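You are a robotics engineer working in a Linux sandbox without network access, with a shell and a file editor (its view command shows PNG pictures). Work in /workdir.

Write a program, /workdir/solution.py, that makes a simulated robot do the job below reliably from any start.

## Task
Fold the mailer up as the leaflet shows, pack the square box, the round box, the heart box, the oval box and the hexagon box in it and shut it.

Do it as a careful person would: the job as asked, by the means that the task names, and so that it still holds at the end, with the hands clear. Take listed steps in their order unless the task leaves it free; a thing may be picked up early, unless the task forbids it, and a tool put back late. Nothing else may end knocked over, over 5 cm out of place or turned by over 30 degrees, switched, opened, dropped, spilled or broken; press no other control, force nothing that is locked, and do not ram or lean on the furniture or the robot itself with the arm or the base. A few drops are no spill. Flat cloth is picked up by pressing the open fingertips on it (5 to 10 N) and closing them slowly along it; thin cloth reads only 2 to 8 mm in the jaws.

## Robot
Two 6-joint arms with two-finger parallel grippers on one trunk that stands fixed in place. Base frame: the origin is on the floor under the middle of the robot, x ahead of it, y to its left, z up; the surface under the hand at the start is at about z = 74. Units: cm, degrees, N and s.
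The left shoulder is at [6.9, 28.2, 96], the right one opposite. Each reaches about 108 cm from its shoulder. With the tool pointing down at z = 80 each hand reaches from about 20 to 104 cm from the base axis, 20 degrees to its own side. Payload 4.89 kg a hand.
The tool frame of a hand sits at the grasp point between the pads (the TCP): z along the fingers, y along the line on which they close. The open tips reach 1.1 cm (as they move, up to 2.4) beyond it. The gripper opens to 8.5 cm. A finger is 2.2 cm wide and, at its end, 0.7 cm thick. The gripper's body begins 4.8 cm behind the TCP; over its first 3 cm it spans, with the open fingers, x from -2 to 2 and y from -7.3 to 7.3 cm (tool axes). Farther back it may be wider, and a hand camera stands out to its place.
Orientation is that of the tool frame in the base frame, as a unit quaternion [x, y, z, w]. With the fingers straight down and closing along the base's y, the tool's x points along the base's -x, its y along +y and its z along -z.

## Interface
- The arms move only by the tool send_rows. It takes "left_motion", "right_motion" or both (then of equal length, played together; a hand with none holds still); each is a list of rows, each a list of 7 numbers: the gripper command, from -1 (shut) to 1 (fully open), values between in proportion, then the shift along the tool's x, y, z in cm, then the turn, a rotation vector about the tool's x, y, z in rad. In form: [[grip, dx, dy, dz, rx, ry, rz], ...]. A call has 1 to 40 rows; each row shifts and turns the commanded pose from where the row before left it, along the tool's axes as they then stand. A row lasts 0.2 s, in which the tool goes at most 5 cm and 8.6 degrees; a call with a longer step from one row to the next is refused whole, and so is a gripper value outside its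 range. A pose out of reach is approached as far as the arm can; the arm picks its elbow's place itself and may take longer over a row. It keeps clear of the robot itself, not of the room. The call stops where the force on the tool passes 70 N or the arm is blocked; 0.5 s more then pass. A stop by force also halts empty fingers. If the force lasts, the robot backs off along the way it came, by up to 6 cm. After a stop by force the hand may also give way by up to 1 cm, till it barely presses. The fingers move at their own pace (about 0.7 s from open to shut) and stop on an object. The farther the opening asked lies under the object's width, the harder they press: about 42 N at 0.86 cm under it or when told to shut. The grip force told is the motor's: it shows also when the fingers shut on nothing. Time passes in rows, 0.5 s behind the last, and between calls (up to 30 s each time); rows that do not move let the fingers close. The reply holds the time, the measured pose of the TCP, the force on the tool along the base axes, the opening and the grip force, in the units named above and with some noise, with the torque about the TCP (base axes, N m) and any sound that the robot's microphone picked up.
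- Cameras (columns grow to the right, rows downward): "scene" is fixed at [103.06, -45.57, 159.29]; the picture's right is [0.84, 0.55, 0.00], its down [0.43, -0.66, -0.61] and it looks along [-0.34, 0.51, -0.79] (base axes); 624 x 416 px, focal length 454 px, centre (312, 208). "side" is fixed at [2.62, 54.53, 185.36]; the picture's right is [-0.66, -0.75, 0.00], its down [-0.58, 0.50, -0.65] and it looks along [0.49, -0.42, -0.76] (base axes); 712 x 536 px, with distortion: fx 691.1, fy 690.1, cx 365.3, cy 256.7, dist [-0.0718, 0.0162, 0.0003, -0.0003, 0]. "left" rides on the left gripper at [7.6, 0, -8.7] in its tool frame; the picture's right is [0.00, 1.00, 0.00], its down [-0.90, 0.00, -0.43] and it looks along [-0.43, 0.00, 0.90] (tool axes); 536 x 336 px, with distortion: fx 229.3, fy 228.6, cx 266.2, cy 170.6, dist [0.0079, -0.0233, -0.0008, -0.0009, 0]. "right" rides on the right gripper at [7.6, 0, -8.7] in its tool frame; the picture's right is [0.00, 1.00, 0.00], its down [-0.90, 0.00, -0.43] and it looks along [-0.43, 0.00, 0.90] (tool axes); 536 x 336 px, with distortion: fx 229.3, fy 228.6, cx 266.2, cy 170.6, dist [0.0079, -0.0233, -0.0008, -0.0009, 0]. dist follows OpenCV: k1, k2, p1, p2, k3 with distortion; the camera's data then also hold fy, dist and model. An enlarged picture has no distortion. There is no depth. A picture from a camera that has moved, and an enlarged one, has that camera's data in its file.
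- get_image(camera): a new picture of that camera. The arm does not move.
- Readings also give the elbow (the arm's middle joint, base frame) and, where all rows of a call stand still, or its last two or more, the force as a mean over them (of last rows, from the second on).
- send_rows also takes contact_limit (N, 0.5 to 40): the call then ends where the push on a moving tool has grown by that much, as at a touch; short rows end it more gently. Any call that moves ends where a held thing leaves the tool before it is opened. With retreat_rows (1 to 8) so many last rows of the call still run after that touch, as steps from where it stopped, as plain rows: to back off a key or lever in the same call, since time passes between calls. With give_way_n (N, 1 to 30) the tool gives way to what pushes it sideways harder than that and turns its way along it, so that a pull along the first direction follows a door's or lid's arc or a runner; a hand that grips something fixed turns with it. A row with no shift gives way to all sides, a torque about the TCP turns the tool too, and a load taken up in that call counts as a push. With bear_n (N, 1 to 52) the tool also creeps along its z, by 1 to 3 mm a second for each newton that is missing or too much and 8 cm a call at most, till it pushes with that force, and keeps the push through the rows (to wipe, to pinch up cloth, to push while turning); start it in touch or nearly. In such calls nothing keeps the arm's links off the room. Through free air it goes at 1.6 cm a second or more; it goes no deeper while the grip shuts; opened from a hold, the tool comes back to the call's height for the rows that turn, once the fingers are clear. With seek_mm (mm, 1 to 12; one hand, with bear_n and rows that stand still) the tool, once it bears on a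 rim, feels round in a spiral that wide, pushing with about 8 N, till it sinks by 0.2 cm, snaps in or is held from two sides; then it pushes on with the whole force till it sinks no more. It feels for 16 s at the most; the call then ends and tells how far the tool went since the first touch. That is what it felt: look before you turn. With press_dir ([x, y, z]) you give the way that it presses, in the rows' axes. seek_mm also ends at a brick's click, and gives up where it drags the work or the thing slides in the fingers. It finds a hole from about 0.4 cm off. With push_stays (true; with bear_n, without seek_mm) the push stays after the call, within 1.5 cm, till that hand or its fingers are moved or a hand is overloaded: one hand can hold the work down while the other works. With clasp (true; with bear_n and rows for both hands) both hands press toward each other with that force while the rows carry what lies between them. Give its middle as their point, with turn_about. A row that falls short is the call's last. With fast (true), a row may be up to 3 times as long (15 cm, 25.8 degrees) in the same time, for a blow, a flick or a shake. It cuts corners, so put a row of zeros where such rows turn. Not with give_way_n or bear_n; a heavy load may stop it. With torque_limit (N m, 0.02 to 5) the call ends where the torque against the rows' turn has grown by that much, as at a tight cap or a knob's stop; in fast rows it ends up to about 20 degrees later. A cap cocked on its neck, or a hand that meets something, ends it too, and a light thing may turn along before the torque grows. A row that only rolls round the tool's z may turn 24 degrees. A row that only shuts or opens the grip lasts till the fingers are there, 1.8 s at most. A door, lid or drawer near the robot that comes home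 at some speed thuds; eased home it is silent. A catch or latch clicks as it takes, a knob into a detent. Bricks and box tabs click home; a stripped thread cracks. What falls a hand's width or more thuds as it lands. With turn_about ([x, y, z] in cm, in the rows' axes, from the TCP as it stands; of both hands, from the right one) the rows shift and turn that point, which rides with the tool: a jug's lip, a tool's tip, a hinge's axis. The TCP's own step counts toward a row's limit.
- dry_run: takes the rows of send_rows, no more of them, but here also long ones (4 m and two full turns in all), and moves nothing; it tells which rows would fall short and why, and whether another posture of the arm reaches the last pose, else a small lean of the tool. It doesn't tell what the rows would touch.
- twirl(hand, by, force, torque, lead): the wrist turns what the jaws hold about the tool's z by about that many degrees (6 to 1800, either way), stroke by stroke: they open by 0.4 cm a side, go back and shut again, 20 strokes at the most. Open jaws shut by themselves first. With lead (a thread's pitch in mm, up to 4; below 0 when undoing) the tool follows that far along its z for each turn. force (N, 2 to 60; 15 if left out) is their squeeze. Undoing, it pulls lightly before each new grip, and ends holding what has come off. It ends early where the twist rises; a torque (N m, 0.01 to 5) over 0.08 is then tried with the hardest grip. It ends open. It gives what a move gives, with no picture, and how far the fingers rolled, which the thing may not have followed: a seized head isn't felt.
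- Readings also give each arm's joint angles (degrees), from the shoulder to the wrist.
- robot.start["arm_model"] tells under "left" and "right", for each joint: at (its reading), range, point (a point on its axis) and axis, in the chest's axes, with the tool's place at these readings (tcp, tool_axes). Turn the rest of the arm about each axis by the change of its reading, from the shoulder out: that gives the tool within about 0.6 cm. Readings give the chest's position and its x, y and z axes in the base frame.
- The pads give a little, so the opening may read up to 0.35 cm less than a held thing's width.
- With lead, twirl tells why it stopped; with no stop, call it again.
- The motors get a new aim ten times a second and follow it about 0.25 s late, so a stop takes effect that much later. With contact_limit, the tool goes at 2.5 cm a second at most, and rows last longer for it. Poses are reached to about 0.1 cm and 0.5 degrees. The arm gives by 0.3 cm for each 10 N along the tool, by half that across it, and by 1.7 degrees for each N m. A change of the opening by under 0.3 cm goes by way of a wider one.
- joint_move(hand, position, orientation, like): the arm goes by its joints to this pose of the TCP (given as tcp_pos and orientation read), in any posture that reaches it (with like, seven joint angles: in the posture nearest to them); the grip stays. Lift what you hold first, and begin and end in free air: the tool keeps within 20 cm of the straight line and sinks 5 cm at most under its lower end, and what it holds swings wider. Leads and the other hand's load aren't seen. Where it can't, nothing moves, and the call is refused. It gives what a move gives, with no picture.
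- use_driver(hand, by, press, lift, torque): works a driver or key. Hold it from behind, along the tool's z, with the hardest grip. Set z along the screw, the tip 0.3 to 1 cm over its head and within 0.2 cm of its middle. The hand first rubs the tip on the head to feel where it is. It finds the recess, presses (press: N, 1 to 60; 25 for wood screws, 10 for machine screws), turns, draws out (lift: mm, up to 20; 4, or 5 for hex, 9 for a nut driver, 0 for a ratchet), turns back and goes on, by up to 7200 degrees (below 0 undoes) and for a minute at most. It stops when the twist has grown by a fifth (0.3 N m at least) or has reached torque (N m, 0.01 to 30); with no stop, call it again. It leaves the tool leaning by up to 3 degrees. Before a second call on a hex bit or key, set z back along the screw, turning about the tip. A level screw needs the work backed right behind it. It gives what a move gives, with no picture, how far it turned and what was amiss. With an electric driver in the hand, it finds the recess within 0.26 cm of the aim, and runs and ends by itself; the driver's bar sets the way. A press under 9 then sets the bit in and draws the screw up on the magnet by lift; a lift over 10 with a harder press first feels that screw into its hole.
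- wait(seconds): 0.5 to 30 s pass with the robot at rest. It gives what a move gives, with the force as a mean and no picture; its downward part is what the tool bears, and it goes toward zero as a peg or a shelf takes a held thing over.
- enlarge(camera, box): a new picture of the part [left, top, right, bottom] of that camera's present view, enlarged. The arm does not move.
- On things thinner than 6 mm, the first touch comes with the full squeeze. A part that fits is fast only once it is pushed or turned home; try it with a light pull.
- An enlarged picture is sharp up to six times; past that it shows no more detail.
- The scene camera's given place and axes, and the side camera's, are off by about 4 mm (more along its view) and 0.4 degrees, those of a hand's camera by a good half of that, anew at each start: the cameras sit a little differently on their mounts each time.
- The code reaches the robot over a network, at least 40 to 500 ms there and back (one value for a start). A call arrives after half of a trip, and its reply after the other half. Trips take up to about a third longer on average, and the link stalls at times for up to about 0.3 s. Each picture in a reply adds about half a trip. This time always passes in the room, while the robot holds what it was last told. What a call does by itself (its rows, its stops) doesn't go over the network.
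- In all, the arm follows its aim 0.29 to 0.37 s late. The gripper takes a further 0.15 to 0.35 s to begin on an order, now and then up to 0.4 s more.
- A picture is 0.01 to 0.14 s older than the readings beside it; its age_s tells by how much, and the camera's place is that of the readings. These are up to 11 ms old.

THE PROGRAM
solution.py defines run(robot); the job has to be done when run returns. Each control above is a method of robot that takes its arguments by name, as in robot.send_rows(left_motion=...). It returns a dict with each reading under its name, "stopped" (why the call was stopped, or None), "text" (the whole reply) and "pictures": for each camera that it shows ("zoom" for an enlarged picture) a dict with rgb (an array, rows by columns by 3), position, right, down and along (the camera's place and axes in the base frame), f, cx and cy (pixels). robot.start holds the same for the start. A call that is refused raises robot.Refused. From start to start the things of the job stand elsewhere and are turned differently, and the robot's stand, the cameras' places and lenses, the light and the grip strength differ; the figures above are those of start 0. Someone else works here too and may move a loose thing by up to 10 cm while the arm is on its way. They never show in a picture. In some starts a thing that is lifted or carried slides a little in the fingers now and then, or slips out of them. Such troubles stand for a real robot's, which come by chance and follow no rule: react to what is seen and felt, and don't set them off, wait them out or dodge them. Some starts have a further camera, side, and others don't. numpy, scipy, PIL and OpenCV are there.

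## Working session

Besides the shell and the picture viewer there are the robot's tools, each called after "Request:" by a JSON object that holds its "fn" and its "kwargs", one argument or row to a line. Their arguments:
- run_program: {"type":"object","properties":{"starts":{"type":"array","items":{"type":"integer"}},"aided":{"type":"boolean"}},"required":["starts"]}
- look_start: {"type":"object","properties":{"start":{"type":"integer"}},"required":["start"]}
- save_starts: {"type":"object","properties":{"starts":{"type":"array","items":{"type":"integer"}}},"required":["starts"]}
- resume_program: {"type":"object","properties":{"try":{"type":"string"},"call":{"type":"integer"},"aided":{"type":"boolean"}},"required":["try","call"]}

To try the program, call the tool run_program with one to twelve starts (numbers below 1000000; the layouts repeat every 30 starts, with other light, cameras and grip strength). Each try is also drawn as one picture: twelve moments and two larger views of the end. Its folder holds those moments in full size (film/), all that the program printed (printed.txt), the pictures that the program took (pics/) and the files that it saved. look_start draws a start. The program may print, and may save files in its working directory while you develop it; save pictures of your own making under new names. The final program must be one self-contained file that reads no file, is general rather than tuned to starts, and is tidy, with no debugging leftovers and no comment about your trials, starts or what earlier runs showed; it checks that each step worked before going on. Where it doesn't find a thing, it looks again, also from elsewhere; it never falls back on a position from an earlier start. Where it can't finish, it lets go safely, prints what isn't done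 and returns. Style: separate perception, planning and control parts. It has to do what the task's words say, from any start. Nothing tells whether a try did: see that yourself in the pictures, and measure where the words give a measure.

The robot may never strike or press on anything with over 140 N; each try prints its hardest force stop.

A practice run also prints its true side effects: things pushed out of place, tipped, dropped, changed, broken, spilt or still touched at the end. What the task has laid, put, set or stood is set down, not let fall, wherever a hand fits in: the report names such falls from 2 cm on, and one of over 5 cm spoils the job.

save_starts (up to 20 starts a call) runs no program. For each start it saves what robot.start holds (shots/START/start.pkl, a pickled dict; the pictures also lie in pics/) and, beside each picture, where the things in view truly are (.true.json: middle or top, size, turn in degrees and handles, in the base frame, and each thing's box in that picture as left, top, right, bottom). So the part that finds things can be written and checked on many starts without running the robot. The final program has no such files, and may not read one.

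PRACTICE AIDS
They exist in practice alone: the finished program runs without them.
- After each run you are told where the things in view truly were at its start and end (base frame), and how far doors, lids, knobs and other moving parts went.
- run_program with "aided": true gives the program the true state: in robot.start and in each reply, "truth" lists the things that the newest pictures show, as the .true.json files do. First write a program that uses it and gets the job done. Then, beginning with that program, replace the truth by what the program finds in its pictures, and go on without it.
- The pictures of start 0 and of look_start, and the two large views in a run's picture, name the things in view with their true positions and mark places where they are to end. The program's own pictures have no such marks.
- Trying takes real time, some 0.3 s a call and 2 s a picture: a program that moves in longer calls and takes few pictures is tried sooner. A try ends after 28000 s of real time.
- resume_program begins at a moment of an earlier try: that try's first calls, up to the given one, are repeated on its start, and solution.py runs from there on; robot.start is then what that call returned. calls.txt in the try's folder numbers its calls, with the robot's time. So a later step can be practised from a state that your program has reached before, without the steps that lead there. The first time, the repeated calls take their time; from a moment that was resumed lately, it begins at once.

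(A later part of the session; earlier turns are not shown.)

```bash
cd /workdir; ls; ls runs | tail -8; wc -l src/*.py dev/*.py; cat mk.py
```

```text
build.py
dev
mk.py
mont.py
pics
runs
shots
solution.py
src
start0
tb.py
tmp1.py
tmp2.py
tmp3.py
tv.py
045_start0
045_start13
045_start3
045_start5
046_start0
047_start0
047_start13
047_start3
   163 src/a_model.py
   309 src/b_perception.py
   228 src/c_planning.py
   198 src/d_control.py
   611 src/e_job.py
     9 dev/camu.py
    16 dev/ck.py
    18 dev/e1.py
    21 dev/e2.py
    23 dev/e3.py
    16 dev/e4.py
     9 dev/e5.py
    22 dev/e6.py
   146 dev/e7.py
    42 dev/e8.py
    17 dev/e9.py
    28 dev/kin.py
    72 dev/lib0.py
    99 dev/lib1.py
    90 dev/shim.py
    14 dev/x1.py
  2151 total
"""mk.py [final] | [until=N] [from=RUN:STEP] [tries=N] [v=1]"""
import sys,base64,pickle,glob,zlib
o=dict(a.split('=') for a in sys.argv[1:] if '=' in a)
src=''.join(open(f).read() for f in sorted(glob.glob('src/[a-z]_*.py')))
if 'final' not in sys.argv:
    st='';fr=0
    if 'from' in o:
        r,fr=o['from'].split(':'); d=glob.glob(f'runs/{r}*')[0]; b=open(f'{d}/ck_{fr}.pkl','rb').read(); st=base64.b64encode(zlib.compress(b)).decode()
        print('resume',d[5:],'call',pickle.loads(b)['n'])
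    src+=open('dev/shim.py').read()+f"\nSTATE={st!r}\nFROM={fr}\nUNTIL={o.get('until',-1)}\nTRIES={o.get('tries',0)}\nVERBOSE={o.get('v',0)}\n"
if 'exp' in o: src+=open(o['exp']).read()
compile(src,'s','exec'); open('solution.py','w').write(src)
```

```bash
cd /workdir; cat src/a_model.py src/b_perception.py
```

```text
"""Fold a die-cut mailer, pack five small boxes in it and shut it.

The parts are: the model of the things, perception (hand cameras), planning
(where to work and how to grasp), control (the two arms) and the job's steps.
Units are cm, degrees and N.  The mailer's own frame has its origin under the
middle of its floor, x across, y toward the lid and z up from the table.
"""
from collections import namedtuple
from functools import partial
from itertools import product

import cv2
import numpy as np
from scipy.ndimage import distance_transform_edt, map_coordinates
from scipy.optimize import least_squares
from scipy.spatial.transform import Rotation


# =============================================================================
# Model
# =============================================================================

TABLE = 74.0        # height of the work surface
CARD = 0.3          # thickness of the card
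X, Y, Z = np.eye(3)


class Failure(Exception):
    """A step could not be brought to its end."""


def vec(*values):
    return np.array(values, float)


def unit(v):
    return np.asarray(v, float) / np.linalg.norm(v)


def sind(angle):
    return np.sin(np.radians(angle))


def cosd(angle):
    return np.cos(np.radians(angle))


def turn(axis, angle):
    return Rotation.from_rotvec(unit(axis) * np.radians(angle)).as_matrix()


def solid(outline, z=0.):
    return np.c_[outline, np.full(len(outline), z)]


def wrap(angle):
    return (angle + 180) % 360 - 180


class Frame:
    """A frame on the table; mirrored if need be, so that its x points away from the robot."""

    def __init__(self, x, y, yaw, mirrored=False):
        self.pose = vec(x, y, yaw)
        self.mirrored = mirrored
        self.origin = vec(x, y, TABLE)
        self.axes = turn(Z, yaw) @ np.diag([1., -1. if mirrored else 1., 1.])

    def at(self, pose):
        return Frame(*pose, self.mirrored)

    def world(self, points):
        return np.asarray(points, float) @ self.axes.T + self.origin

    def local(self, points):
        return (np.asarray(points, float) - self.origin) @ self.axes


Panel = namedtuple('Panel', 'parent hinge outward outline')

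FLOOR_X, FLOOR_Y = 9.15, 7.15       # half size of the floor, to its creases
WALL = 4.12                         # height of the walls
EAR_Y = 6.87                        # creases of the ears
ROLL_Y = -11.58                     # middle of the double crease on the front wall
LID_X, LID_Y, FLAP_Y = 8.7, FLOOR_Y + WALL, 24.58
TUCK = 3.3                          # depth of the lid's wings and flap


def _panels():
    def both(half):
        return np.array(half + [(-x, y) for x, y in reversed(half)])

    panels = {
        'floor': Panel(None, None, None, both([(FLOOR_X, -FLOOR_Y), (FLOOR_X, FLOOR_Y)])),
        'front wall': Panel('floor', -FLOOR_Y * Y, -Y, both([(9.3, -11.25), (9.3, -FLOOR_Y)])),
        'wall top': Panel('front wall', -11.25 * Y, -Y, both([(9.0, -11.92), (9.0, -11.25)])),
        'inner wall': Panel('wall top', -11.92 * Y, -Y, both([
            (3.15, -15.9), (3.6, -16.24), (6.35, -16.24), (6.9, -15.9), (8.55, -15.9), (8.85, -11.92)])),
        'back wall': Panel('floor', FLOOR_Y * Y, Y, both([(9.25, FLOOR_Y), (9.25, LID_Y)])),
        'lid': Panel('back wall', LID_Y * Y, Y, both([(LID_X, LID_Y), (LID_X, FLAP_Y)])),
        'flap': Panel('lid', FLAP_Y * Y, Y, both([(8.1, FLAP_Y), (7.05, 27.8)])),
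    }
    for place, s in (('near', -1), ('far', 1)):
        side, mirror = place + ' side', vec(s, 1)
        panels[side] = Panel('floor', s * FLOOR_X * X, s * X, mirror * [
            (FLOOR_X, -EAR_Y), (13.27, -EAR_Y), (13.27, EAR_Y), (FLOOR_X, EAR_Y)])
        panels[place + ' front ear'] = Panel(side, -EAR_Y * Y, -Y, mirror * [
            (9.55, -12.2), (12.05, -12.2), (13.08, -10.3), (13.08, -EAR_Y), (9.55, -EAR_Y)])
        panels[place + ' back ear'] = Panel(side, EAR_Y * Y, Y, mirror * [
            (9.55, EAR_Y), (13.08, EAR_Y), (13.08, 9.65), (12.05, 11.6), (9.55, 11.6)])
        panels[place + ' wing'] = Panel('lid', s * LID_X * X, s * X, mirror * [
            (LID_X, 11.8), (9.57, 12.1), (10.4, 12.75), (11.3, 13.9), (12, 15.3), (12, 22.45), (LID_X, 23.7)])
    return panels


PANELS = _panels()
BLANK_MIDDLE = vec(0, 6, 0)


def panel_poses(frame, angles):
    """For each panel, the rotation and shift that take it from the flat blank into the room."""
    poses = {}
    for name, panel in PANELS.items():
        if panel.parent is None:
            poses[name] = frame.axes, frame.world([0, 0, CARD / 2])
        else:
            axes, origin = poses[panel.parent]
            fold = turn(np.cross(panel.outward, Z), angles.get(name, 0))
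            poses[name] = axes @ fold, origin + axes @ (panel.hinge - fold @ panel.hinge)
    return poses


def panel_polygons(frame, angles=None):
    """The outlines of the panels in the room; without angles, those of the flat blank."""
    return [solid(PANELS[name].outline) @ axes.T + origin
            for name, (axes, origin) in panel_poses(frame, angles or {}).items()]


# A grip is the direction in which the jaws close, the width there and the point to hold.
Grip = namedtuple('Grip', 'angle width point')
Shape = namedtuple('Shape', 'outline height period grips hue hue_range saturation')


def _arc(middle, radii, first, last, count):
    angles = np.linspace(first, last, count)
    return np.c_[cosd(angles), sind(angles)] * radii + middle


def _grips(angles, width):
    return [Grip(angle, width, vec(0, 0)) for angle in angles]


BOXES = {
    'square box': Shape(_arc(0, 2.97, 45, 315, 4), 3.0, 90, _grips((0, 90), 4.2), 140, 35, 0.2),
    'round box': Shape(_arc(0, 2.2, 0, 345, 24), 3.0, 1, _grips(range(0, 180, 15), 4.4), 48, 10, 0.48),
    'heart box': Shape(
        np.r_[[(-2.2, -2.2)], _arc((0.73, -0.73), 1.47, -90, 90, 9), _arc((-0.73, 0.73), 1.47, 0, 180, 9)],
        2.6, 360, [Grip(0, 4.4, vec(0, -0.5)), Grip(90, 4.4, vec(-0.5, 0))], -4, 17, 0.35),
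    'oval box': Shape(_arc(0, (2.7, 1.8), 0, 345, 24), 2.8, 180, _grips((90,), 3.6), 280, 38, 0.2),
    'hexagon box': Shape(_arc(0, 2.5, 0, 300, 6), 3.0, 60, _grips((30, 90, 150), 4.33), 23, 9, 0.53),
}
BOX_RADIUS = 2.8    # a circle this wide holds any of them


# =============================================================================
# Perception
# =============================================================================

FINGERS_IN_VIEW = np.array([    # what the open gripper hides of its camera's picture
    (0, 294), (28, 270), (86, 264), (136, 214), (158, 199), (186, 197), (197, 208), (197, 246), (174, 300),
    (218, 311), (314, 311), (358, 300), (335, 246), (337, 200), (372, 197), (392, 211), (448, 266),
    (506, 272), (536, 305), (536, 336), (0, 336)], np.int32)
MOUNT_SPREAD = vec(0.25, 0.25, 0.35, 0.25, 0.25, 0.25)     # how far off a hand camera may sit


class Camera:
    """What is learnt about one camera: its colour cast and the error of its mount."""

    def __init__(self, name):
        self.name = name
        self.gain = None
        self.mount = np.zeros(6)

    def balance(self, rgb):
        if self.gain is None:
            low, high = rgb.min(-1), rgb.max(-1)
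            pale = (low > 0.7 * high) & (high < 252)
            white = rgb[pale & (low >= np.percentile(low[pale], 90))].mean(0)
            self.gain = (white.mean() / white).astype(np.float32)
        return rgb * self.gain


class View:
    """One picture, freed of distortion and colour cast."""

    def __init__(self, camera, picture, jaws_open=True):
        self.camera = camera
        self.given_place = vec(*picture['position'])
        self.given_axes = np.array([picture['right'], picture['down'], picture['along']], float)
        self.focal = vec(picture['f'], picture.get('fy', picture['f']))
        self.centre = vec(picture['cx'], picture['cy'])
        rgb = np.asarray(picture['rgb'], np.float32)
        valid = np.ones(rgb.shape[:2], np.float32)
        cv2.fillPoly(valid, [FINGERS_IN_VIEW if jaws_open else cv2.convexHull(FINGERS_IN_VIEW)], 0)
        if picture.get('dist') is not None:
            lens = np.diag([*self.focal, 1.])
            lens[:2, 2] = self.centre
            rgb, valid = (cv2.undistort(image, lens, vec(*picture['dist'])) for image in (rgb, valid))
        self.valid = valid > 0.99
        rgb = camera.balance(cv2.GaussianBlur(rgb, (0, 0), 0.7))
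        self.whiteness = rgb.min(-1)
        self.hue, self.saturation, self.value = cv2.split(cv2.cvtColor(rgb, cv2.COLOR_RGB2HSV))
        self.card = self.valid & (self.saturation < 0.13) & (self.value > 45)
        self.mat = self.coloured(212, 22, 0.13)

    def coloured(self, hue, hue_range, saturation):
        return (self.valid & (np.abs(wrap(self.hue - hue)) < hue_range)
                & (self.saturation > saturation) & (self.value > 15))

    def pose(self):
        mount = self.camera.mount
        tilt = Rotation.from_rotvec(mount[3:], degrees=True).as_matrix()
        return self.given_place + mount[:3] @ self.given_axes, tilt @ self.given_axes

    def project(self, points):
        place, axes = self.pose()
        seen = (points - place) @ axes.T
        return seen[..., :2] / np.maximum(seen[..., 2:], 0.5) * self.focal + self.centre

    def on_level(self, pixels, z):
        """Where the rays of these pixels meet the level z."""
        place, axes = self.pose()
        rays = (pixels - self.centre) / self.focal @ axes[:2] + axes[2]
        return place + rays * (z - place[2]) / np.minimum(rays[..., 2:], -1e-3)

    def paint(self, polygons):
        """Mask of the pixels that these polygons in the room cover."""
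        mask = np.zeros(self.valid.shape, np.uint8)
        for polygon in polygons:
            cv2.fillPoly(mask, [np.round(self.project(polygon) * 16).astype(np.int32)], 1, shift=4)
        return mask > 0


def sample(image, pixels, order=0):
    return map_coordinates(image.astype(np.float32), [pixels[..., 1], pixels[..., 0]], order=order)


class TableMap:
    """The table seen from straight above, put together from several views."""

    CELL = 0.5
    CORNER = vec(40, -80)
    SIZE = (180, 320)
    RIM = 2.0       # bare wood around the mat

    def __init__(self, views):
        cells = np.stack(np.indices(self.SIZE), -1)
        self.xy = cells * self.CELL + self.CORNER
        points = np.dstack([self.xy, np.full(self.SIZE, TABLE)])
        self.seen, self.card, self.mat = (
            sum(sample(getattr(view, layer), view.project(points)) for view in views)
            for layer in ('valid', 'card', 'mat'))
        mat = cv2.morphologyEx((self.mat > 0.6 * self.seen).astype(np.uint8), cv2.MORPH_OPEN, np.ones((5, 5)))
        count, labels, stats, _ = cv2.connectedComponentsWithStats(mat)
        wide = [i for i in range(1, count) if stats[i, cv2.CC_STAT_AREA] * self.CELL ** 2 > 300]
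        if not wide:
            raise Failure('the table is not in view')
        mat = np.isin(labels, wide)
        hull = cv2.convexHull(cv2.findNonZero(mat.astype(np.uint8)))
        self.top = cv2.fillConvexPoly(np.zeros(self.SIZE, np.uint8), hull, 1) > 0
        self.edge = self._near_edge(mat)
        self.leaflet_distance = None

    def _near_edge(self, mat):
        """The x of the table's edge that faces the robot."""
        columns = np.flatnonzero(mat.any(0))
        first = mat.argmax(0)[columns]
        first = first[np.abs(first - np.percentile(first, 25, method='lower')) <= 2]
        return self.CORNER[0] + (first.mean() - 0.5) * self.CELL - self.RIM

    def paint(self, polygons):
        mask = np.zeros(self.SIZE, np.uint8)
        for polygon in polygons:
            cells = (polygon[:, :2] - self.CORNER) / self.CELL
            cv2.fillPoly(mask, [np.round(cells[:, ::-1] * 16).astype(np.int32)], 1, shift=4)
        return mask > 0

    def distance(self, mask):
        """Map of the distance to the nearest cell of a mask."""
        return distance_transform_edt(~mask) * self.CELL if mask.any() else np.full(self.SIZE, 99.)

    def read(self, layer, points):
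        cells = (np.asarray(points)[..., :2] - self.CORNER) / self.CELL
        values = map_coordinates(layer.astype(float), cells.reshape(-1, 2).T, order=1, mode='nearest')
        return values.reshape(cells.shape[:-1])

    def mark_leaflet(self, frame):
        """Whatever else is white on the table is the leaflet on its stand."""
        away = self.distance(self.paint(panel_polygons(frame))) > 1.5
        white = self.top & away & (self.card > 0) & (self.mat == 0)
        white = cv2.morphologyEx(white.astype(np.uint8), cv2.MORPH_OPEN, np.ones((3, 3)))
        self.leaflet_distance = self.distance(cv2.morphologyEx(white, cv2.MORPH_CLOSE, np.ones((15, 15))) > 0)

    def find_mailer(self, angles):
        """Rough frame of the mailer: the place and turn at which its outline fits best."""
        share = (2 * self.card - self.seen) / np.maximum(self.seen, 1)
        half, spot = 56, self.CORNER + 56 * self.CELL
        share = np.pad(share.astype(np.float32), half)
        best = (0.6, None)
        for yaw in range(-90, 270, 3):
            offset = turn(Z, yaw)[:2] @ BLANK_MIDDLE
            inside = self.paint(panel_polygons(Frame(*(spot - offset), yaw), angles))[:2 * half, :2 * half]
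            depth = distance_transform_edt(inside)
            band = inside & (depth < 6)
            ring = ~inside & (distance_transform_edt(~inside) < 4)
            pattern = (band / band.sum() - ring / ring.sum()) / 2
            scores = cv2.matchTemplate(share, pattern.astype(np.float32), cv2.TM_CCORR)
            cell = np.unravel_index(scores.argmax(), scores.shape)
            if scores[cell] > best[0]:
                mirrored = yaw > 90
                place = self.CORNER + vec(*cell) * self.CELL - offset
                best = scores[cell], Frame(*place, yaw - 180 * mirrored, mirrored)
        return best[1]


def _edge_points(outline, spacing=0.4):
    """Points along a panel's edges, with the edges' directions and outward normals."""
    points, tangents = [], []
    for a, b in zip(outline, np.roll(outline, -1, 0)):
        count = int(np.linalg.norm(b - a) / spacing)
        for i in range(1, count):
            points.append(a + (b - a) * i / count)
            tangents.append(unit(b - a))
    points, tangents = solid(points), solid(tangents)
    sense = np.sign(cv2.contourArea(outline.astype(np.float32), oriented=True))
    return points, tangents, sense * np.cross(tangents, Z)


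EDGES = {name: _edge_points(panel.outline) for name, panel in PANELS.items()}


def _face(view, pose):
    """Offset from a panel's middle plane to the face that the camera sees."""
    axes, origin = pose
    return np.sign((view.pose()[0] - origin) @ axes[:, 2]) * CARD / 2 * Z


def silhouette(view, frame, angles):
    polygons = []
    for name, pose in panel_poses(frame, angles).items():
        polygons.append((solid(PANELS[name].outline) + _face(view, pose)) @ pose[0].T + pose[1])
    return cv2.morphologyEx(view.paint(polygons).astype(np.uint8), cv2.MORPH_CLOSE, np.ones((5, 5))) > 0


def _match_edges(view, frame, angles, reach):
    """Pair points of the mailer's silhouette with the card's edges in the picture."""
    cover = silhouette(view, frame, angles)
    steps = np.arange(-reach - 1, reach + 1.25, 0.5)
    matches, expected = [], 0
    for name, pose in panel_poses(frame, angles).items():
        flat, tangents, outward = EDGES[name]
        flat = flat + _face(view, pose)
        pixels, ahead, beyond = (view.project(p @ pose[0].T + pose[1])
                                 for p in (flat, flat + 0.1 * tangents, flat + 0.1 * outward))
        normals = (ahead - pixels)[:, ::-1] * (1, -1)
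        normals /= np.linalg.norm(normals, axis=1, keepdims=True) + 1e-9
        normals *= np.sign(((beyond - pixels) * normals).sum(1, keepdims=True))
        lines = pixels[:, None] + steps[:, None] * normals[:, None]
        usable = sample(view.valid, lines).all(1)
        for margin in (2.5, 5):
            usable &= sample(cover, pixels + margin * normals) == 0
        profile = sample(view.whiteness, lines, 1)
        drop = profile[:, :-2] - profile[:, 2:]
        inside = sample(view.card, lines[:, 1:-1] - 2.5 * normals[:, None])
        strength = inside * drop / (profile[:, :-2] + 10)
        peak = steps[1:-1][(strength * (1 - 0.3 * np.abs(steps[1:-1]) / reach)).argmax(1)]
        weights = np.maximum(drop, 0) ** 2 * (np.abs(steps[1:-1] - peak[:, None]) <= 2)
        offsets = weights @ steps[1:-1] / (weights.sum(1) + 1e-9)
        found = usable & (strength.max(1) > 0.07)
        expected += usable.sum()
        if found.any():
            matches.append((view, name, flat[found], normals[found],
                            (pixels + offsets[:, None] * normals)[found]))
    return matches, expected


def fit_mailer(views, frame, angles, free=(), calibrate=False):
    """Fit the mailer's place, the free hinges and, if asked, the cameras' mounts to the views.

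    Returns the frame, the angles and the share of the silhouette that lies on edges of card.
    """
    cameras = list({view.camera.name: view.camera for view in views}.values()) if calibrate else []
    first = np.r_[frame.pose, [angles[name] for name in free], *[camera.mount for camera in cameras]]
    prior = np.r_[first[:3 + len(free)], np.zeros(6 * len(cameras))]
    spread = np.r_[3, 3, 10, [3] * len(free), np.tile(MOUNT_SPREAD / 4, len(cameras))]

    def unpack(values):
        for camera, mount in zip(cameras, values[3 + len(free):].reshape(-1, 6)):
            camera.mount = mount.copy()
        return frame.at(values[:3]), {**angles, **dict(zip(free, values[3:]))}

    def gaps(values, matches):
        poses = panel_poses(*unpack(values))
        return np.concatenate([[]] + [
            ((view.project(flat @ poses[name][0].T + poses[name][1]) - pixels) * normals).sum(1)
            for view, name, flat, normals, pixels in matches])

    values = first
    for reach in (12, 8, 4, 3):
        found = [_match_edges(view, *unpack(values), reach) for view in views]
        matches = [match for some, _ in found for match in some]
        scale = reach / 4

        def errors(trial):
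            gap = gaps(trial, matches) / scale
            return np.r_[scale * np.sign(gap) * np.sqrt(np.log1p(gap ** 2)), (trial - prior) / spread]

        values = least_squares(errors, values, max_nfev=12).x
    hits = (np.abs(gaps(values, matches)) < 1.5).sum()
    return *unpack(values), hits / max(sum(count for _, count in found), 40)


def hinge_angle(views, frame, angles, name):
    """Rough angle of one hinge: that at which the silhouette covers the card best."""
    def score(angle):
        total = -0.3 * abs(angle - angles[name])
        for view in views:
            cover = silhouette(view, frame, {**angles, name: angle})
            total += 2 * (cover & view.card).sum() - (cover & view.valid).sum()
        return total

    return max(range(-40 if name.endswith('ear') else 0, 125, 5), key=score)


def _fit_box(view, shape, contour, floor):
    """Place and turn at which an upright box fills the contour's hull best, and how well it does."""
    directions = _arc(0, 1, 0, 352, 45).T
    extent = (contour @ directions).max(0)
    middle = view.on_level(contour.mean(0), TABLE + floor + shape.height / 2)

    def corners(pose):
        ring = Frame(*pose).world(solid(shape.outline, floor))
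        return view.project(np.r_[ring, ring + shape.height * Z])

    def gaps(values):
        return np.r_[(corners(values[:3]) @ directions).max(0) - extent - values[3], values[3]]

    def refined(yaw):
        return least_squares(gaps, [*middle[:2], yaw, 0], loss='soft_l1', x_scale=(1, 1, 20, 5), max_nfev=8)

    pose = min(map(refined, range(0, shape.period, 30)), key=lambda fit: fit.cost).x[:3]
    model, seen = (cv2.convexHull(points.astype(np.float32)) for points in (corners(pose), contour))
    shared = cv2.intersectConvexConvex(model, seen)[0]
    return shared / (cv2.contourArea(model) + cv2.contourArea(seen) - shared), pose


def find_box(view, name, table, floor=0.):
    """How well the box shows in this view (0 to 1) and its x, y and turn."""
    shape = BOXES[name]
    mask = view.coloured(shape.hue, shape.hue_range, shape.saturation)
    ground = view.on_level(np.c_[columns, rows], TABLE)
    mask[rows, columns] = table.read(table.distance(table.top), ground) < table.RIM - 0.5 + 2 * (shape.hue < 90)
    mask = cv2.morphologyEx(mask.astype(np.uint8), cv2.MORPH_OPEN, np.ones((3, 3)))
    mask = cv2.morphologyEx(mask, cv2.MORPH_CLOSE, np.ones((5, 5)))
    best = 0, None
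    for contour in cv2.findContours(mask, cv2.RETR_EXTERNAL, cv2.CHAIN_APPROX_SIMPLE)[0]:
        area = cv2.contourArea(view.on_level(contour[:, 0], TABLE + 1.5)[:, :2].astype(np.float32))
        if 7 < area < 70:
            best = max(best, _fit_box(view, shape, contour[:, 0], floor), key=lambda result: result[0])
    return best
```

```bash
cd /workdir; cat src/c_planning.py src/d_control.py
```

```text
# =============================================================================
# Planning
# =============================================================================

HANDS = ('left', 'right')
SIDE = {'left': 1, 'right': -1}
SHUT, OPEN = 0., 8.5
TIP = 2.39          # how far the shut fingertips reach beyond the TCP
FINGER = 1.1        # half the width of a finger

# What is left out of a pose stays as it was.
Pose = namedtuple('Pose', 'place axes opening', defaults=(None, None, None))
Grasp = namedtuple('Grasp', 'hand pose width box closing')
Posture = namedtuple('Posture', 'stretch bearing roll wrist')

# Place of each box in the mailer, and the direction in which the jaws hold it there.
CELLS = {
    'square box': (5.6, -2.4, Y), 'oval box': (0, -2.6, Y), 'round box': (-5.6, -2.4, Y),
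    'heart box': (0.6, 3.2, X), 'hexagon box': (-5.2, 2.9, X),
}
FREE_CELL = (4.8, 4.4)


def tip_length(opening):
    """The fingers swing on links, so their tips draw back as they open."""
    return TIP + 5.715 * (np.sqrt(1 - (opening / 11.43 - 0.105) ** 2) - cosd(6))


def heading(direction):
    return np.degrees(np.arctan2(direction[1], direction[0]))


def tool_axes(camera, lean=0, toward=None):
    """Axes of a tool that points down with its camera on one side and its wrist leaning over."""
    x = unit([*camera[:2], 0])
    tilt = turn(np.cross(Z, x if toward is None else [*toward[:2], 0]), lean)
    return tilt @ np.c_[x, np.cross(-Z, x), -Z]


def raised(pose, height):
    return pose._replace(place=pose.place + height * Z)


class Tool:
    """One way of holding the fingers in a frame, and the point of them that does the work.

    That point is the middle of the tips' lowest edge; with `lead`, of the edge that faces that way.
    """

    def __init__(self, frame, camera, lean=0, toward=None, lead=None):
        self.frame = frame
        self.local_axes = tool_axes(camera, lean, toward)
        x, _, z = (frame.axes @ self.local_axes).T
        self.axes = np.c_[x, np.cross(z, x), z]
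        self.contact = np.r_[-np.sign(self.axes[2, :2].round(2)) * (FINGER, 0.75), TIP]
        if lead is not None:
            self.contact[0] = FINGER * np.sign(self.direction(lead)[0])

    def direction(self, local):
        """A direction of the frame in the tool's axes."""
        return self.frame.axes @ local @ self.axes

    def at(self, point, opening=None, contact=None):
        contact = self.contact if contact is None else contact
        return Pose(self.frame.world(point) - self.axes @ contact, self.axes, opening)

    def point(self, pose):
        return self.frame.local(pose.place + pose.axes @ self.contact)


def arm_base(hand):
    return vec(6, 42 * SIDE[hand], 96)


def posture(hand, pose):
    """How far the arm is stretched at this pose, where it points and how far its last joint is rolled."""
    x, _, z = pose.axes.T
    flange = pose.place - 24.2 * z - arm_base(hand)
    bearing = heading(flange) + SIDE[hand] * np.degrees(np.arcsin(13.4 / np.hypot(*flange[:2])))
    ahead, across = vec(cosd(bearing), sind(bearing), 0), vec(-sind(bearing), cosd(bearing), 0)
    link = unit(np.cross(z, across))
    wrist = flange - 10 * link
    roll = np.degrees(np.arctan2(np.cross(link, x) @ z, -link @ x))
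    return Posture(np.hypot(wrist @ ahead, wrist[2]), bearing, roll, wrist + arm_base(hand))


def reachable(hand, pose, stretch=80.4):
    arm = posture(hand, pose)
    return arm.stretch < stretch and abs(arm.roll) < 168


def within_reach(hand, pose):
    """The pose, drawn toward the arm's base as far as need be."""
    inward = unit((arm_base(hand) - pose.place) * (1, 1, 0))
    while posture(hand, pose).stretch > 79:
        pose = pose._replace(place=pose.place + inward)
    return pose


def route(hand, start, goal, height, table):
    """Poses that lead up to a height, across and down, clear of the leaflet and the wrist's stop."""
    def lifted(pose):
        return raised(pose, max(0, TABLE + height - (pose.place + TIP * pose.axes[:, 2])[2]))

    first, last = lifted(start), lifted(goal)
    middle = (first.place + last.place) / 2
    if table is not None:
        room = table.read(table.leaflet_distance, np.linspace(first.place, last.place, 20))
        if room.min() < min(room[0] - 0.5, room[-1] - 0.5, 10):
            near, far = sorted((first.place, last.place), key=lambda place: place[0])
            middle[:2] = near[0], far[1]
    swing = Rotation.from_matrix(first.axes.T @ last.axes)
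    halfway = Rotation.from_rotvec(swing.as_rotvec() / 2).as_matrix()
    rolled = [arm.bearing + arm.roll for arm in (posture(hand, first), posture(hand, last))]
    if abs(rolled[1] - rolled[0]) > 150:
        halfway = halfway @ turn(Z, wrap(heading(-(first.axes @ halfway)[:, 0]) - np.mean(rolled)))
    return [first, Pose(middle, first.axes @ halfway, goal.opening), last, goal]


def box_footprint(name, box):
    return Frame(*box).world(solid(BOXES[name].outline))


class Obstacles:
    """What stands on the table, as footprints with heights."""

    def __init__(self, table, frame, angles, boxes):
        self.table = table
        walls = table.paint([panel for panel in panel_polygons(frame, angles) if panel[:, 2].max() > TABLE + 1])
        others = table.paint([box_footprint(name, box) for name, box in boxes.items()])
        self.layers = [(table.distance(walls), WALL + CARD), (table.distance(others), 3 + CARD),
                       (table.leaflet_distance, 30)]

    def clearance(self, hand, pose):
        """Smallest gap between these things and the gripper, taken as a set of balls."""
        half, tip = pose.opening / 2, tip_length(pose.opening)
        balls = np.array([
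            *[(x, s * (half + 0.4), tip - back, 0.45) for x in (-0.7, 0.7) for s in (-1, 1) for back in (0.4, 2)],
            *[(0, s * (half / 2 + 2.2), -3, 1.2) for s in (-1, 1)],
            *[(0, s * 5.2, -6.4, 2.1) for s in (-1, 1)],
            (8, 0, -9.7, 2.4), (-4, 0, -10, 2.2), (0, 0, -14, 4.4), (0, 0, -24, 4.6)])
        points = np.r_[balls[:, :3] @ pose.axes.T + pose.place, [posture(hand, pose).wrist]]
        radii, heights = np.r_[balls[:, 3], 5.5], points[:, 2] - TABLE
        gaps = [np.hypot(self.table.read(distance, points), np.maximum(heights - top, 0)) - radii
                for distance, top in self.layers]
        return min(np.min(gaps), (heights - radii)[8:].min())


def make_grasp(hand, name, box, grip, closing, lean, margin):
    shape = BOXES[name]
    axes = tool_axes((-sind(closing), cosd(closing)), lean)
    pads = Frame(*box).world([*grip.point, max(shape.height - 0.9, 1.7 + 0.5 * abs(sind(lean)))])
    across = box_footprint(name, box) @ axes[:, 1]
    pose = Pose(pads - axes[:, 2] * (tip_length(grip.width) - 1), axes, np.ptp(across) + margin)
    return Grasp(hand, pose, grip.width, box, closing)


def carried(grasp, place, spin):
    """The pose at which the held box stands at a place, spun by an angle."""
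    rotation = turn(Z, spin)
    offset = grasp.pose.place - Frame(*grasp.box).origin
    return Pose(place + rotation @ offset, rotation @ grasp.pose.axes, grasp.width + 0.7)


def ranked_grasps(name, box, obstacles, leans, skews=(0,)):
    """The grasps that the arms can make, the best first."""
    shape, found = BOXES[name], []
    for hand, grip, flip, lean, skew in product(HANDS, shape.grips, (0, 180), leans, skews):
        for margin in (2.2, 1.0):
            grasp = make_grasp(hand, name, box, grip, box[2] + grip.angle + flip + skew, lean, margin)
            if not reachable(hand, grasp.pose, 81.2):
                break
            arm, gap = posture(hand, grasp.pose), obstacles.clearance(hand, grasp.pose)
            if gap > -0.2:
                found.append((abs(lean) / 10 + abs(skew) / 8 + abs(arm.roll) / 150 - margin - 4 * min(gap, 0.8)
                              + arm.stretch / 20 + 2 * max(arm.stretch - 79.5, 0), grasp))
            if gap > 0.8:
                break
    return [grasp for _, grasp in sorted(found, key=lambda item: item[0])]


def cell_pose(grasp, name, frame, obstacles):
    """The pose that puts the held box in its cell, if there is one."""
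    x, y, closing = CELLS[name]
    poses = [carried(grasp, frame.world([x, y, CARD]), heading(frame.axes @ closing) + flip - grasp.closing)
             for flip in (0, 180)]
    poses = [pose for pose in poses
             if reachable(grasp.hand, pose) and obstacles.clearance(grasp.hand, pose) > -0.5]
    return min(poses, key=lambda pose: abs(posture(grasp.hand, pose).roll), default=None)


def parking_pose(grasp, table, keep_clear, boxes, obstacles):
    """The pose that sets the held box down on a free spot close by, well within the arm's reach."""
    base = arm_base(grasp.hand)[:2]
    reach = np.linalg.norm(table.xy - base, axis=-1)
    free = (table.distance(~table.top) > 3) & (table.distance(keep_clear) > 7.5) & (reach < 84)
    free &= table.leaflet_distance > 10
    for box in boxes.values():
        free &= np.linalg.norm(table.xy - box[:2], axis=-1) > 9
    spots = table.xy[::3, ::3][free[::3, ::3]]
    for spot in sorted(spots, key=lambda spot: np.linalg.norm(spot - grasp.box[:2])):
        pose = carried(grasp, vec(*spot, TABLE), heading(spot - base) - heading(grasp.box[:2] - base))
        if reachable(grasp.hand, pose) and obstacles.clearance(grasp.hand, pose) > 0.4:
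            return pose
    return None


def work_place(table, frame):
    """Where both arms reach all round the mailer; its near side juts out over the table's edge."""
    return frame.at((min(table.edge + 9.5, 75), 8.5 if frame.mirrored else -8.5, 0))


def cage(frame, diagonal, z=0., gap=0.):
    """Poses of the front and the lid hand with a fingertip in each of two opposite corners of the blank."""
    poses = []
    for across, along, (x, y) in ((diagonal, -1, (8.82, -12.2)), (-diagonal, 1, (LID_X, 23.7))):
        tool = Tool(frame, -X, 6 * (across > 0), lead=-across * X)
        poses.append(tool.at((across * (x + gap), y + along * (0.75 + gap), z), SHUT))
    return poses


def swept_area(table, start, goal):
    """What the mailer and the fingers in its corners pass over on the way."""
    hull = solid([(-12, -15), (12, -15), (11.5, 26), (-11.5, 26)])
    frames = [start.at(pose) for pose in np.linspace(start.pose, goal.pose, 12)]
    return table.paint([polygon for frame in frames for polygon in [frame.world(hull), *panel_polygons(frame)]])


# =============================================================================
# Control
# =============================================================================

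class Hitch(Failure):
    """Something went amiss that a new look and a new try may mend."""


class Arms:
    """Turns poses into rows, and keeps track of the poses that the robot was told."""

    MAX_ROWS = 40

    def __init__(self, robot):
        self.robot = robot
        self.reading = robot.start
        self.aims = {hand: self.measured(hand) for hand in HANDS}
        self.clicks = 0

    def measured(self, hand):
        axes = Rotation.from_quat(self.reading[hand + '_orientation']).as_matrix()
        return Pose(vec(*self.reading[hand + '_tcp_pos']), axes, self.reading[hand + '_opening'])

    def force(self, hand):
        return vec(*self.reading[hand + '_wrist_force'])

    def resync(self, hand):
        self.aims[hand] = self.measured(hand)._replace(opening=self.aims[hand].opening)

    def _interpolate(self, hand, way, step, swing):
        poses, last = [], self.aims[hand]
        for pose in way:
            pose = Pose(*(old if new is None else new for old, new in zip(last, pose)))
            shift = pose.place - last.place
            rotation = Rotation.from_matrix(last.axes.T @ pose.axes).as_rotvec(degrees=True)
            count = int(np.ceil(max(np.linalg.norm(shift) / step, np.linalg.norm(rotation) / swing, 0.1) - 1e-6))
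            for part in np.arange(1, count + 1) / count:
                axes = last.axes @ Rotation.from_rotvec(rotation * part, degrees=True).as_matrix()
                poses.append(Pose(last.place + shift * part, axes, pose.opening))
            last = pose
        return poses

    def _row(self, hand, pose):
        last, self.aims[hand] = self.aims[hand], pose
        row = np.r_[np.clip(2 * pose.opening / OPEN - 1, -1, 1), (pose.place - last.place) @ last.axes,
                    Rotation.from_matrix(last.axes.T @ pose.axes).as_rotvec()]
        return row.round(7).tolist()

    def move(self, ways, step=4., swing=8., rest=0, touch=None):
        """Lead hands through their poses; True if a touch, or the loss of what they held, ended it."""
        paths = {hand: self._interpolate(hand, way, step, swing) for hand, way in ways.items()}
        count = max(map(len, paths.values())) + rest
        options = {'contact_limit': touch} if touch else {}
        for first in range(0, count, self.MAX_ROWS):
            span = range(first, min(first + self.MAX_ROWS, count))
            rows = {hand + '_motion': [self._row(hand, path[min(i, len(path) - 1)]) for i in span]
                    for hand, path in paths.items()}
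            self.reading = self.robot.send_rows(**rows, **options)
            self.clicks += sum(line.count('click') for line in self.reading['text'].splitlines()
                               if line.startswith('heard'))
            stopped = self.reading['stopped']
            if stopped:
                for hand in HANDS:
                    self.resync(hand)
                if touch or 'held thing' in stopped:
                    return True
                raise Hitch(stopped)
        for hand in ways:
            self._check_arrival(hand)
        return False

    def _check_arrival(self, hand):
        lag = np.linalg.norm(self.measured(hand).place - self.aims[hand].place)
        if lag > 1.2 + np.linalg.norm(self.force(hand)) / 12:
            self.resync(hand)
            raise Hitch(f'the {hand} hand fell short of its aim')


class Hand:
    """One gripper with its camera."""

    def __init__(self, arms, name):
        self.arms, self.name = arms, name
        self.camera = Camera(name)
        self.table = None

    @property
    def aim(self):
        return self.arms.aims[self.name]

    @property
    def pose(self):
        return self.arms.measured(self.name)

    @property
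    def force(self):
        return self.arms.force(self.name)

    def move(self, *way, **options):
        return self.arms.move({self.name: way}, **options)

    def route(self, goal, height=9):
        return route(self.name, self.aim, goal, height, self.table)

    def travel(self, goal, height=9, **options):
        return self.move(*self.route(goal, height), **options)

    def jaws(self, opening):
        return self.move(Pose(opening=opening))

    def pause(self, seconds):
        self.move(Pose(), rest=int(5 * seconds))

    def trim(self):
        """In free air, take out what the tool lacks of its aim."""
        goal = self.aim
        self.move(Pose(), rest=1)
        self.arms.resync(self.name)
        self.move(goal, rest=1)

    def lower(self, pose):
        """Come down gently where nothing should be in the way."""
        if self.move(pose, step=0.5, touch=7):
            raise Hitch('something is in the way of the fingers')

    def press(self, tool, spot, force):
        """Hold the card down at a spot, with no push to any side."""
        self.travel(tool.at((*spot, 6), SHUT))
        self.lower(tool.at((*spot, 1.3)))
        self.move(tool.at((*spot, CARD - force / 50)), step=0.7, rest=2)
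        for _ in range(4):
            excess = self.force - force * Z
            if abs(excess[2]) < 0.15 * force and np.hypot(*excess[:2]) < 4:
                break
            self.move(Pose(self.aim.place + excess / (50, 50, 33)), rest=2)

    def look(self):
        picture = self.arms.robot.get_image(camera=self.name)['pictures'][self.name]
        return View(self.camera, picture, self.pose.opening > OPEN - 0.3)


def travel_together(goals, height=9):
    arms = next(iter(goals)).arms
    arms.move({hand.name: hand.route(goal, height) for hand, goal in goals.items()}, rest=1)


def pry(hand, tool, hinge, outward, depth, push, angle):
    """Lift a flat panel by the friction of a fingertip on its edge, which leaves a gap under it."""
    def at(r, z):
        return tool.at(hinge + outward * r + Z * z, SHUT)

    def felt():
        return hand.force @ tool.frame.axes @ outward, hand.force[2], tool.point(hand.pose)[2]

    hand.travel(at(depth + 0.7, 5))
    hand.lower(at(depth + 0.7, 1))
    for push in push + np.arange(3) * 2:
        r, z = depth + 0.7, -0.2
        for _ in range(3):
            hand.move(at(r, z), step=0.5, rest=2)
            _, down, height = felt()
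            if down > 3.5 or height < -0.25:
                break
            z -= (6 - down) / 30
        r = depth - 0.3
        for _ in range(6):
            hand.move(at(r, z), step=0.4, rest=2)
            inward, down, height = felt()
            if abs(inward - push) < 2.5 and down < 5.5 and (down > 1.5 or height < -0.1):
                break
            r += np.clip((inward - push) / 28, -0.4, 0.4)
            z += np.clip((down - 4) / 30, -0.15, 0.15) * (height > -0.25)
        arm = depth - 0.5
        hand.move(*[at(r - arm + arm * cosd(a), z + arm * sind(a)) for a in np.linspace(0, angle + 4, 8)[1:]],
                  step=0.7, rest=2)
        caught = felt()[0] > 3
        hand.move(at(depth + 0.5, arm * sind(angle)), at(depth + 0.5, 0.2), step=1.5)
        if caught:
            return
    raise Hitch('the edge of the card slips off the fingertip')


def fold(hand, tool, hinge, outward, depth, angle, seconds):
    """Slide under a raised panel, bend it over to an angle and hold it there, so that the crease sets."""
    def at(r, z):
        return tool.at(hinge + outward * (r - 0.2) + Z * z, SHUT)

    def on_face(a):
        return at((depth - 0.8) * cosd(a) + 0.15 * sind(a), 0.15 + (depth - 0.8) * sind(a) - 0.15 * cosd(a))

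    ramp = ((22, 0.2), (35, 0.27 * depth), (45, 0.44 * depth), (55, 0.58 * depth), (70, 0.68 * depth))
    hand.move(*[at(depth * cosd(a) + 0.15 * sind(a), z) for a, z in ramp],
              *map(on_face, np.linspace(90, angle, int(abs(angle - 90) / 8) + 2)), step=0.6)
    hand.pause(seconds + 0.5)
    hand.move(*map(on_face, np.linspace(angle, 90, 4)), at(0.6 * depth, depth - 0.6),
              at(0.6 * depth + 0.5, depth + 2), step=1.5)
```

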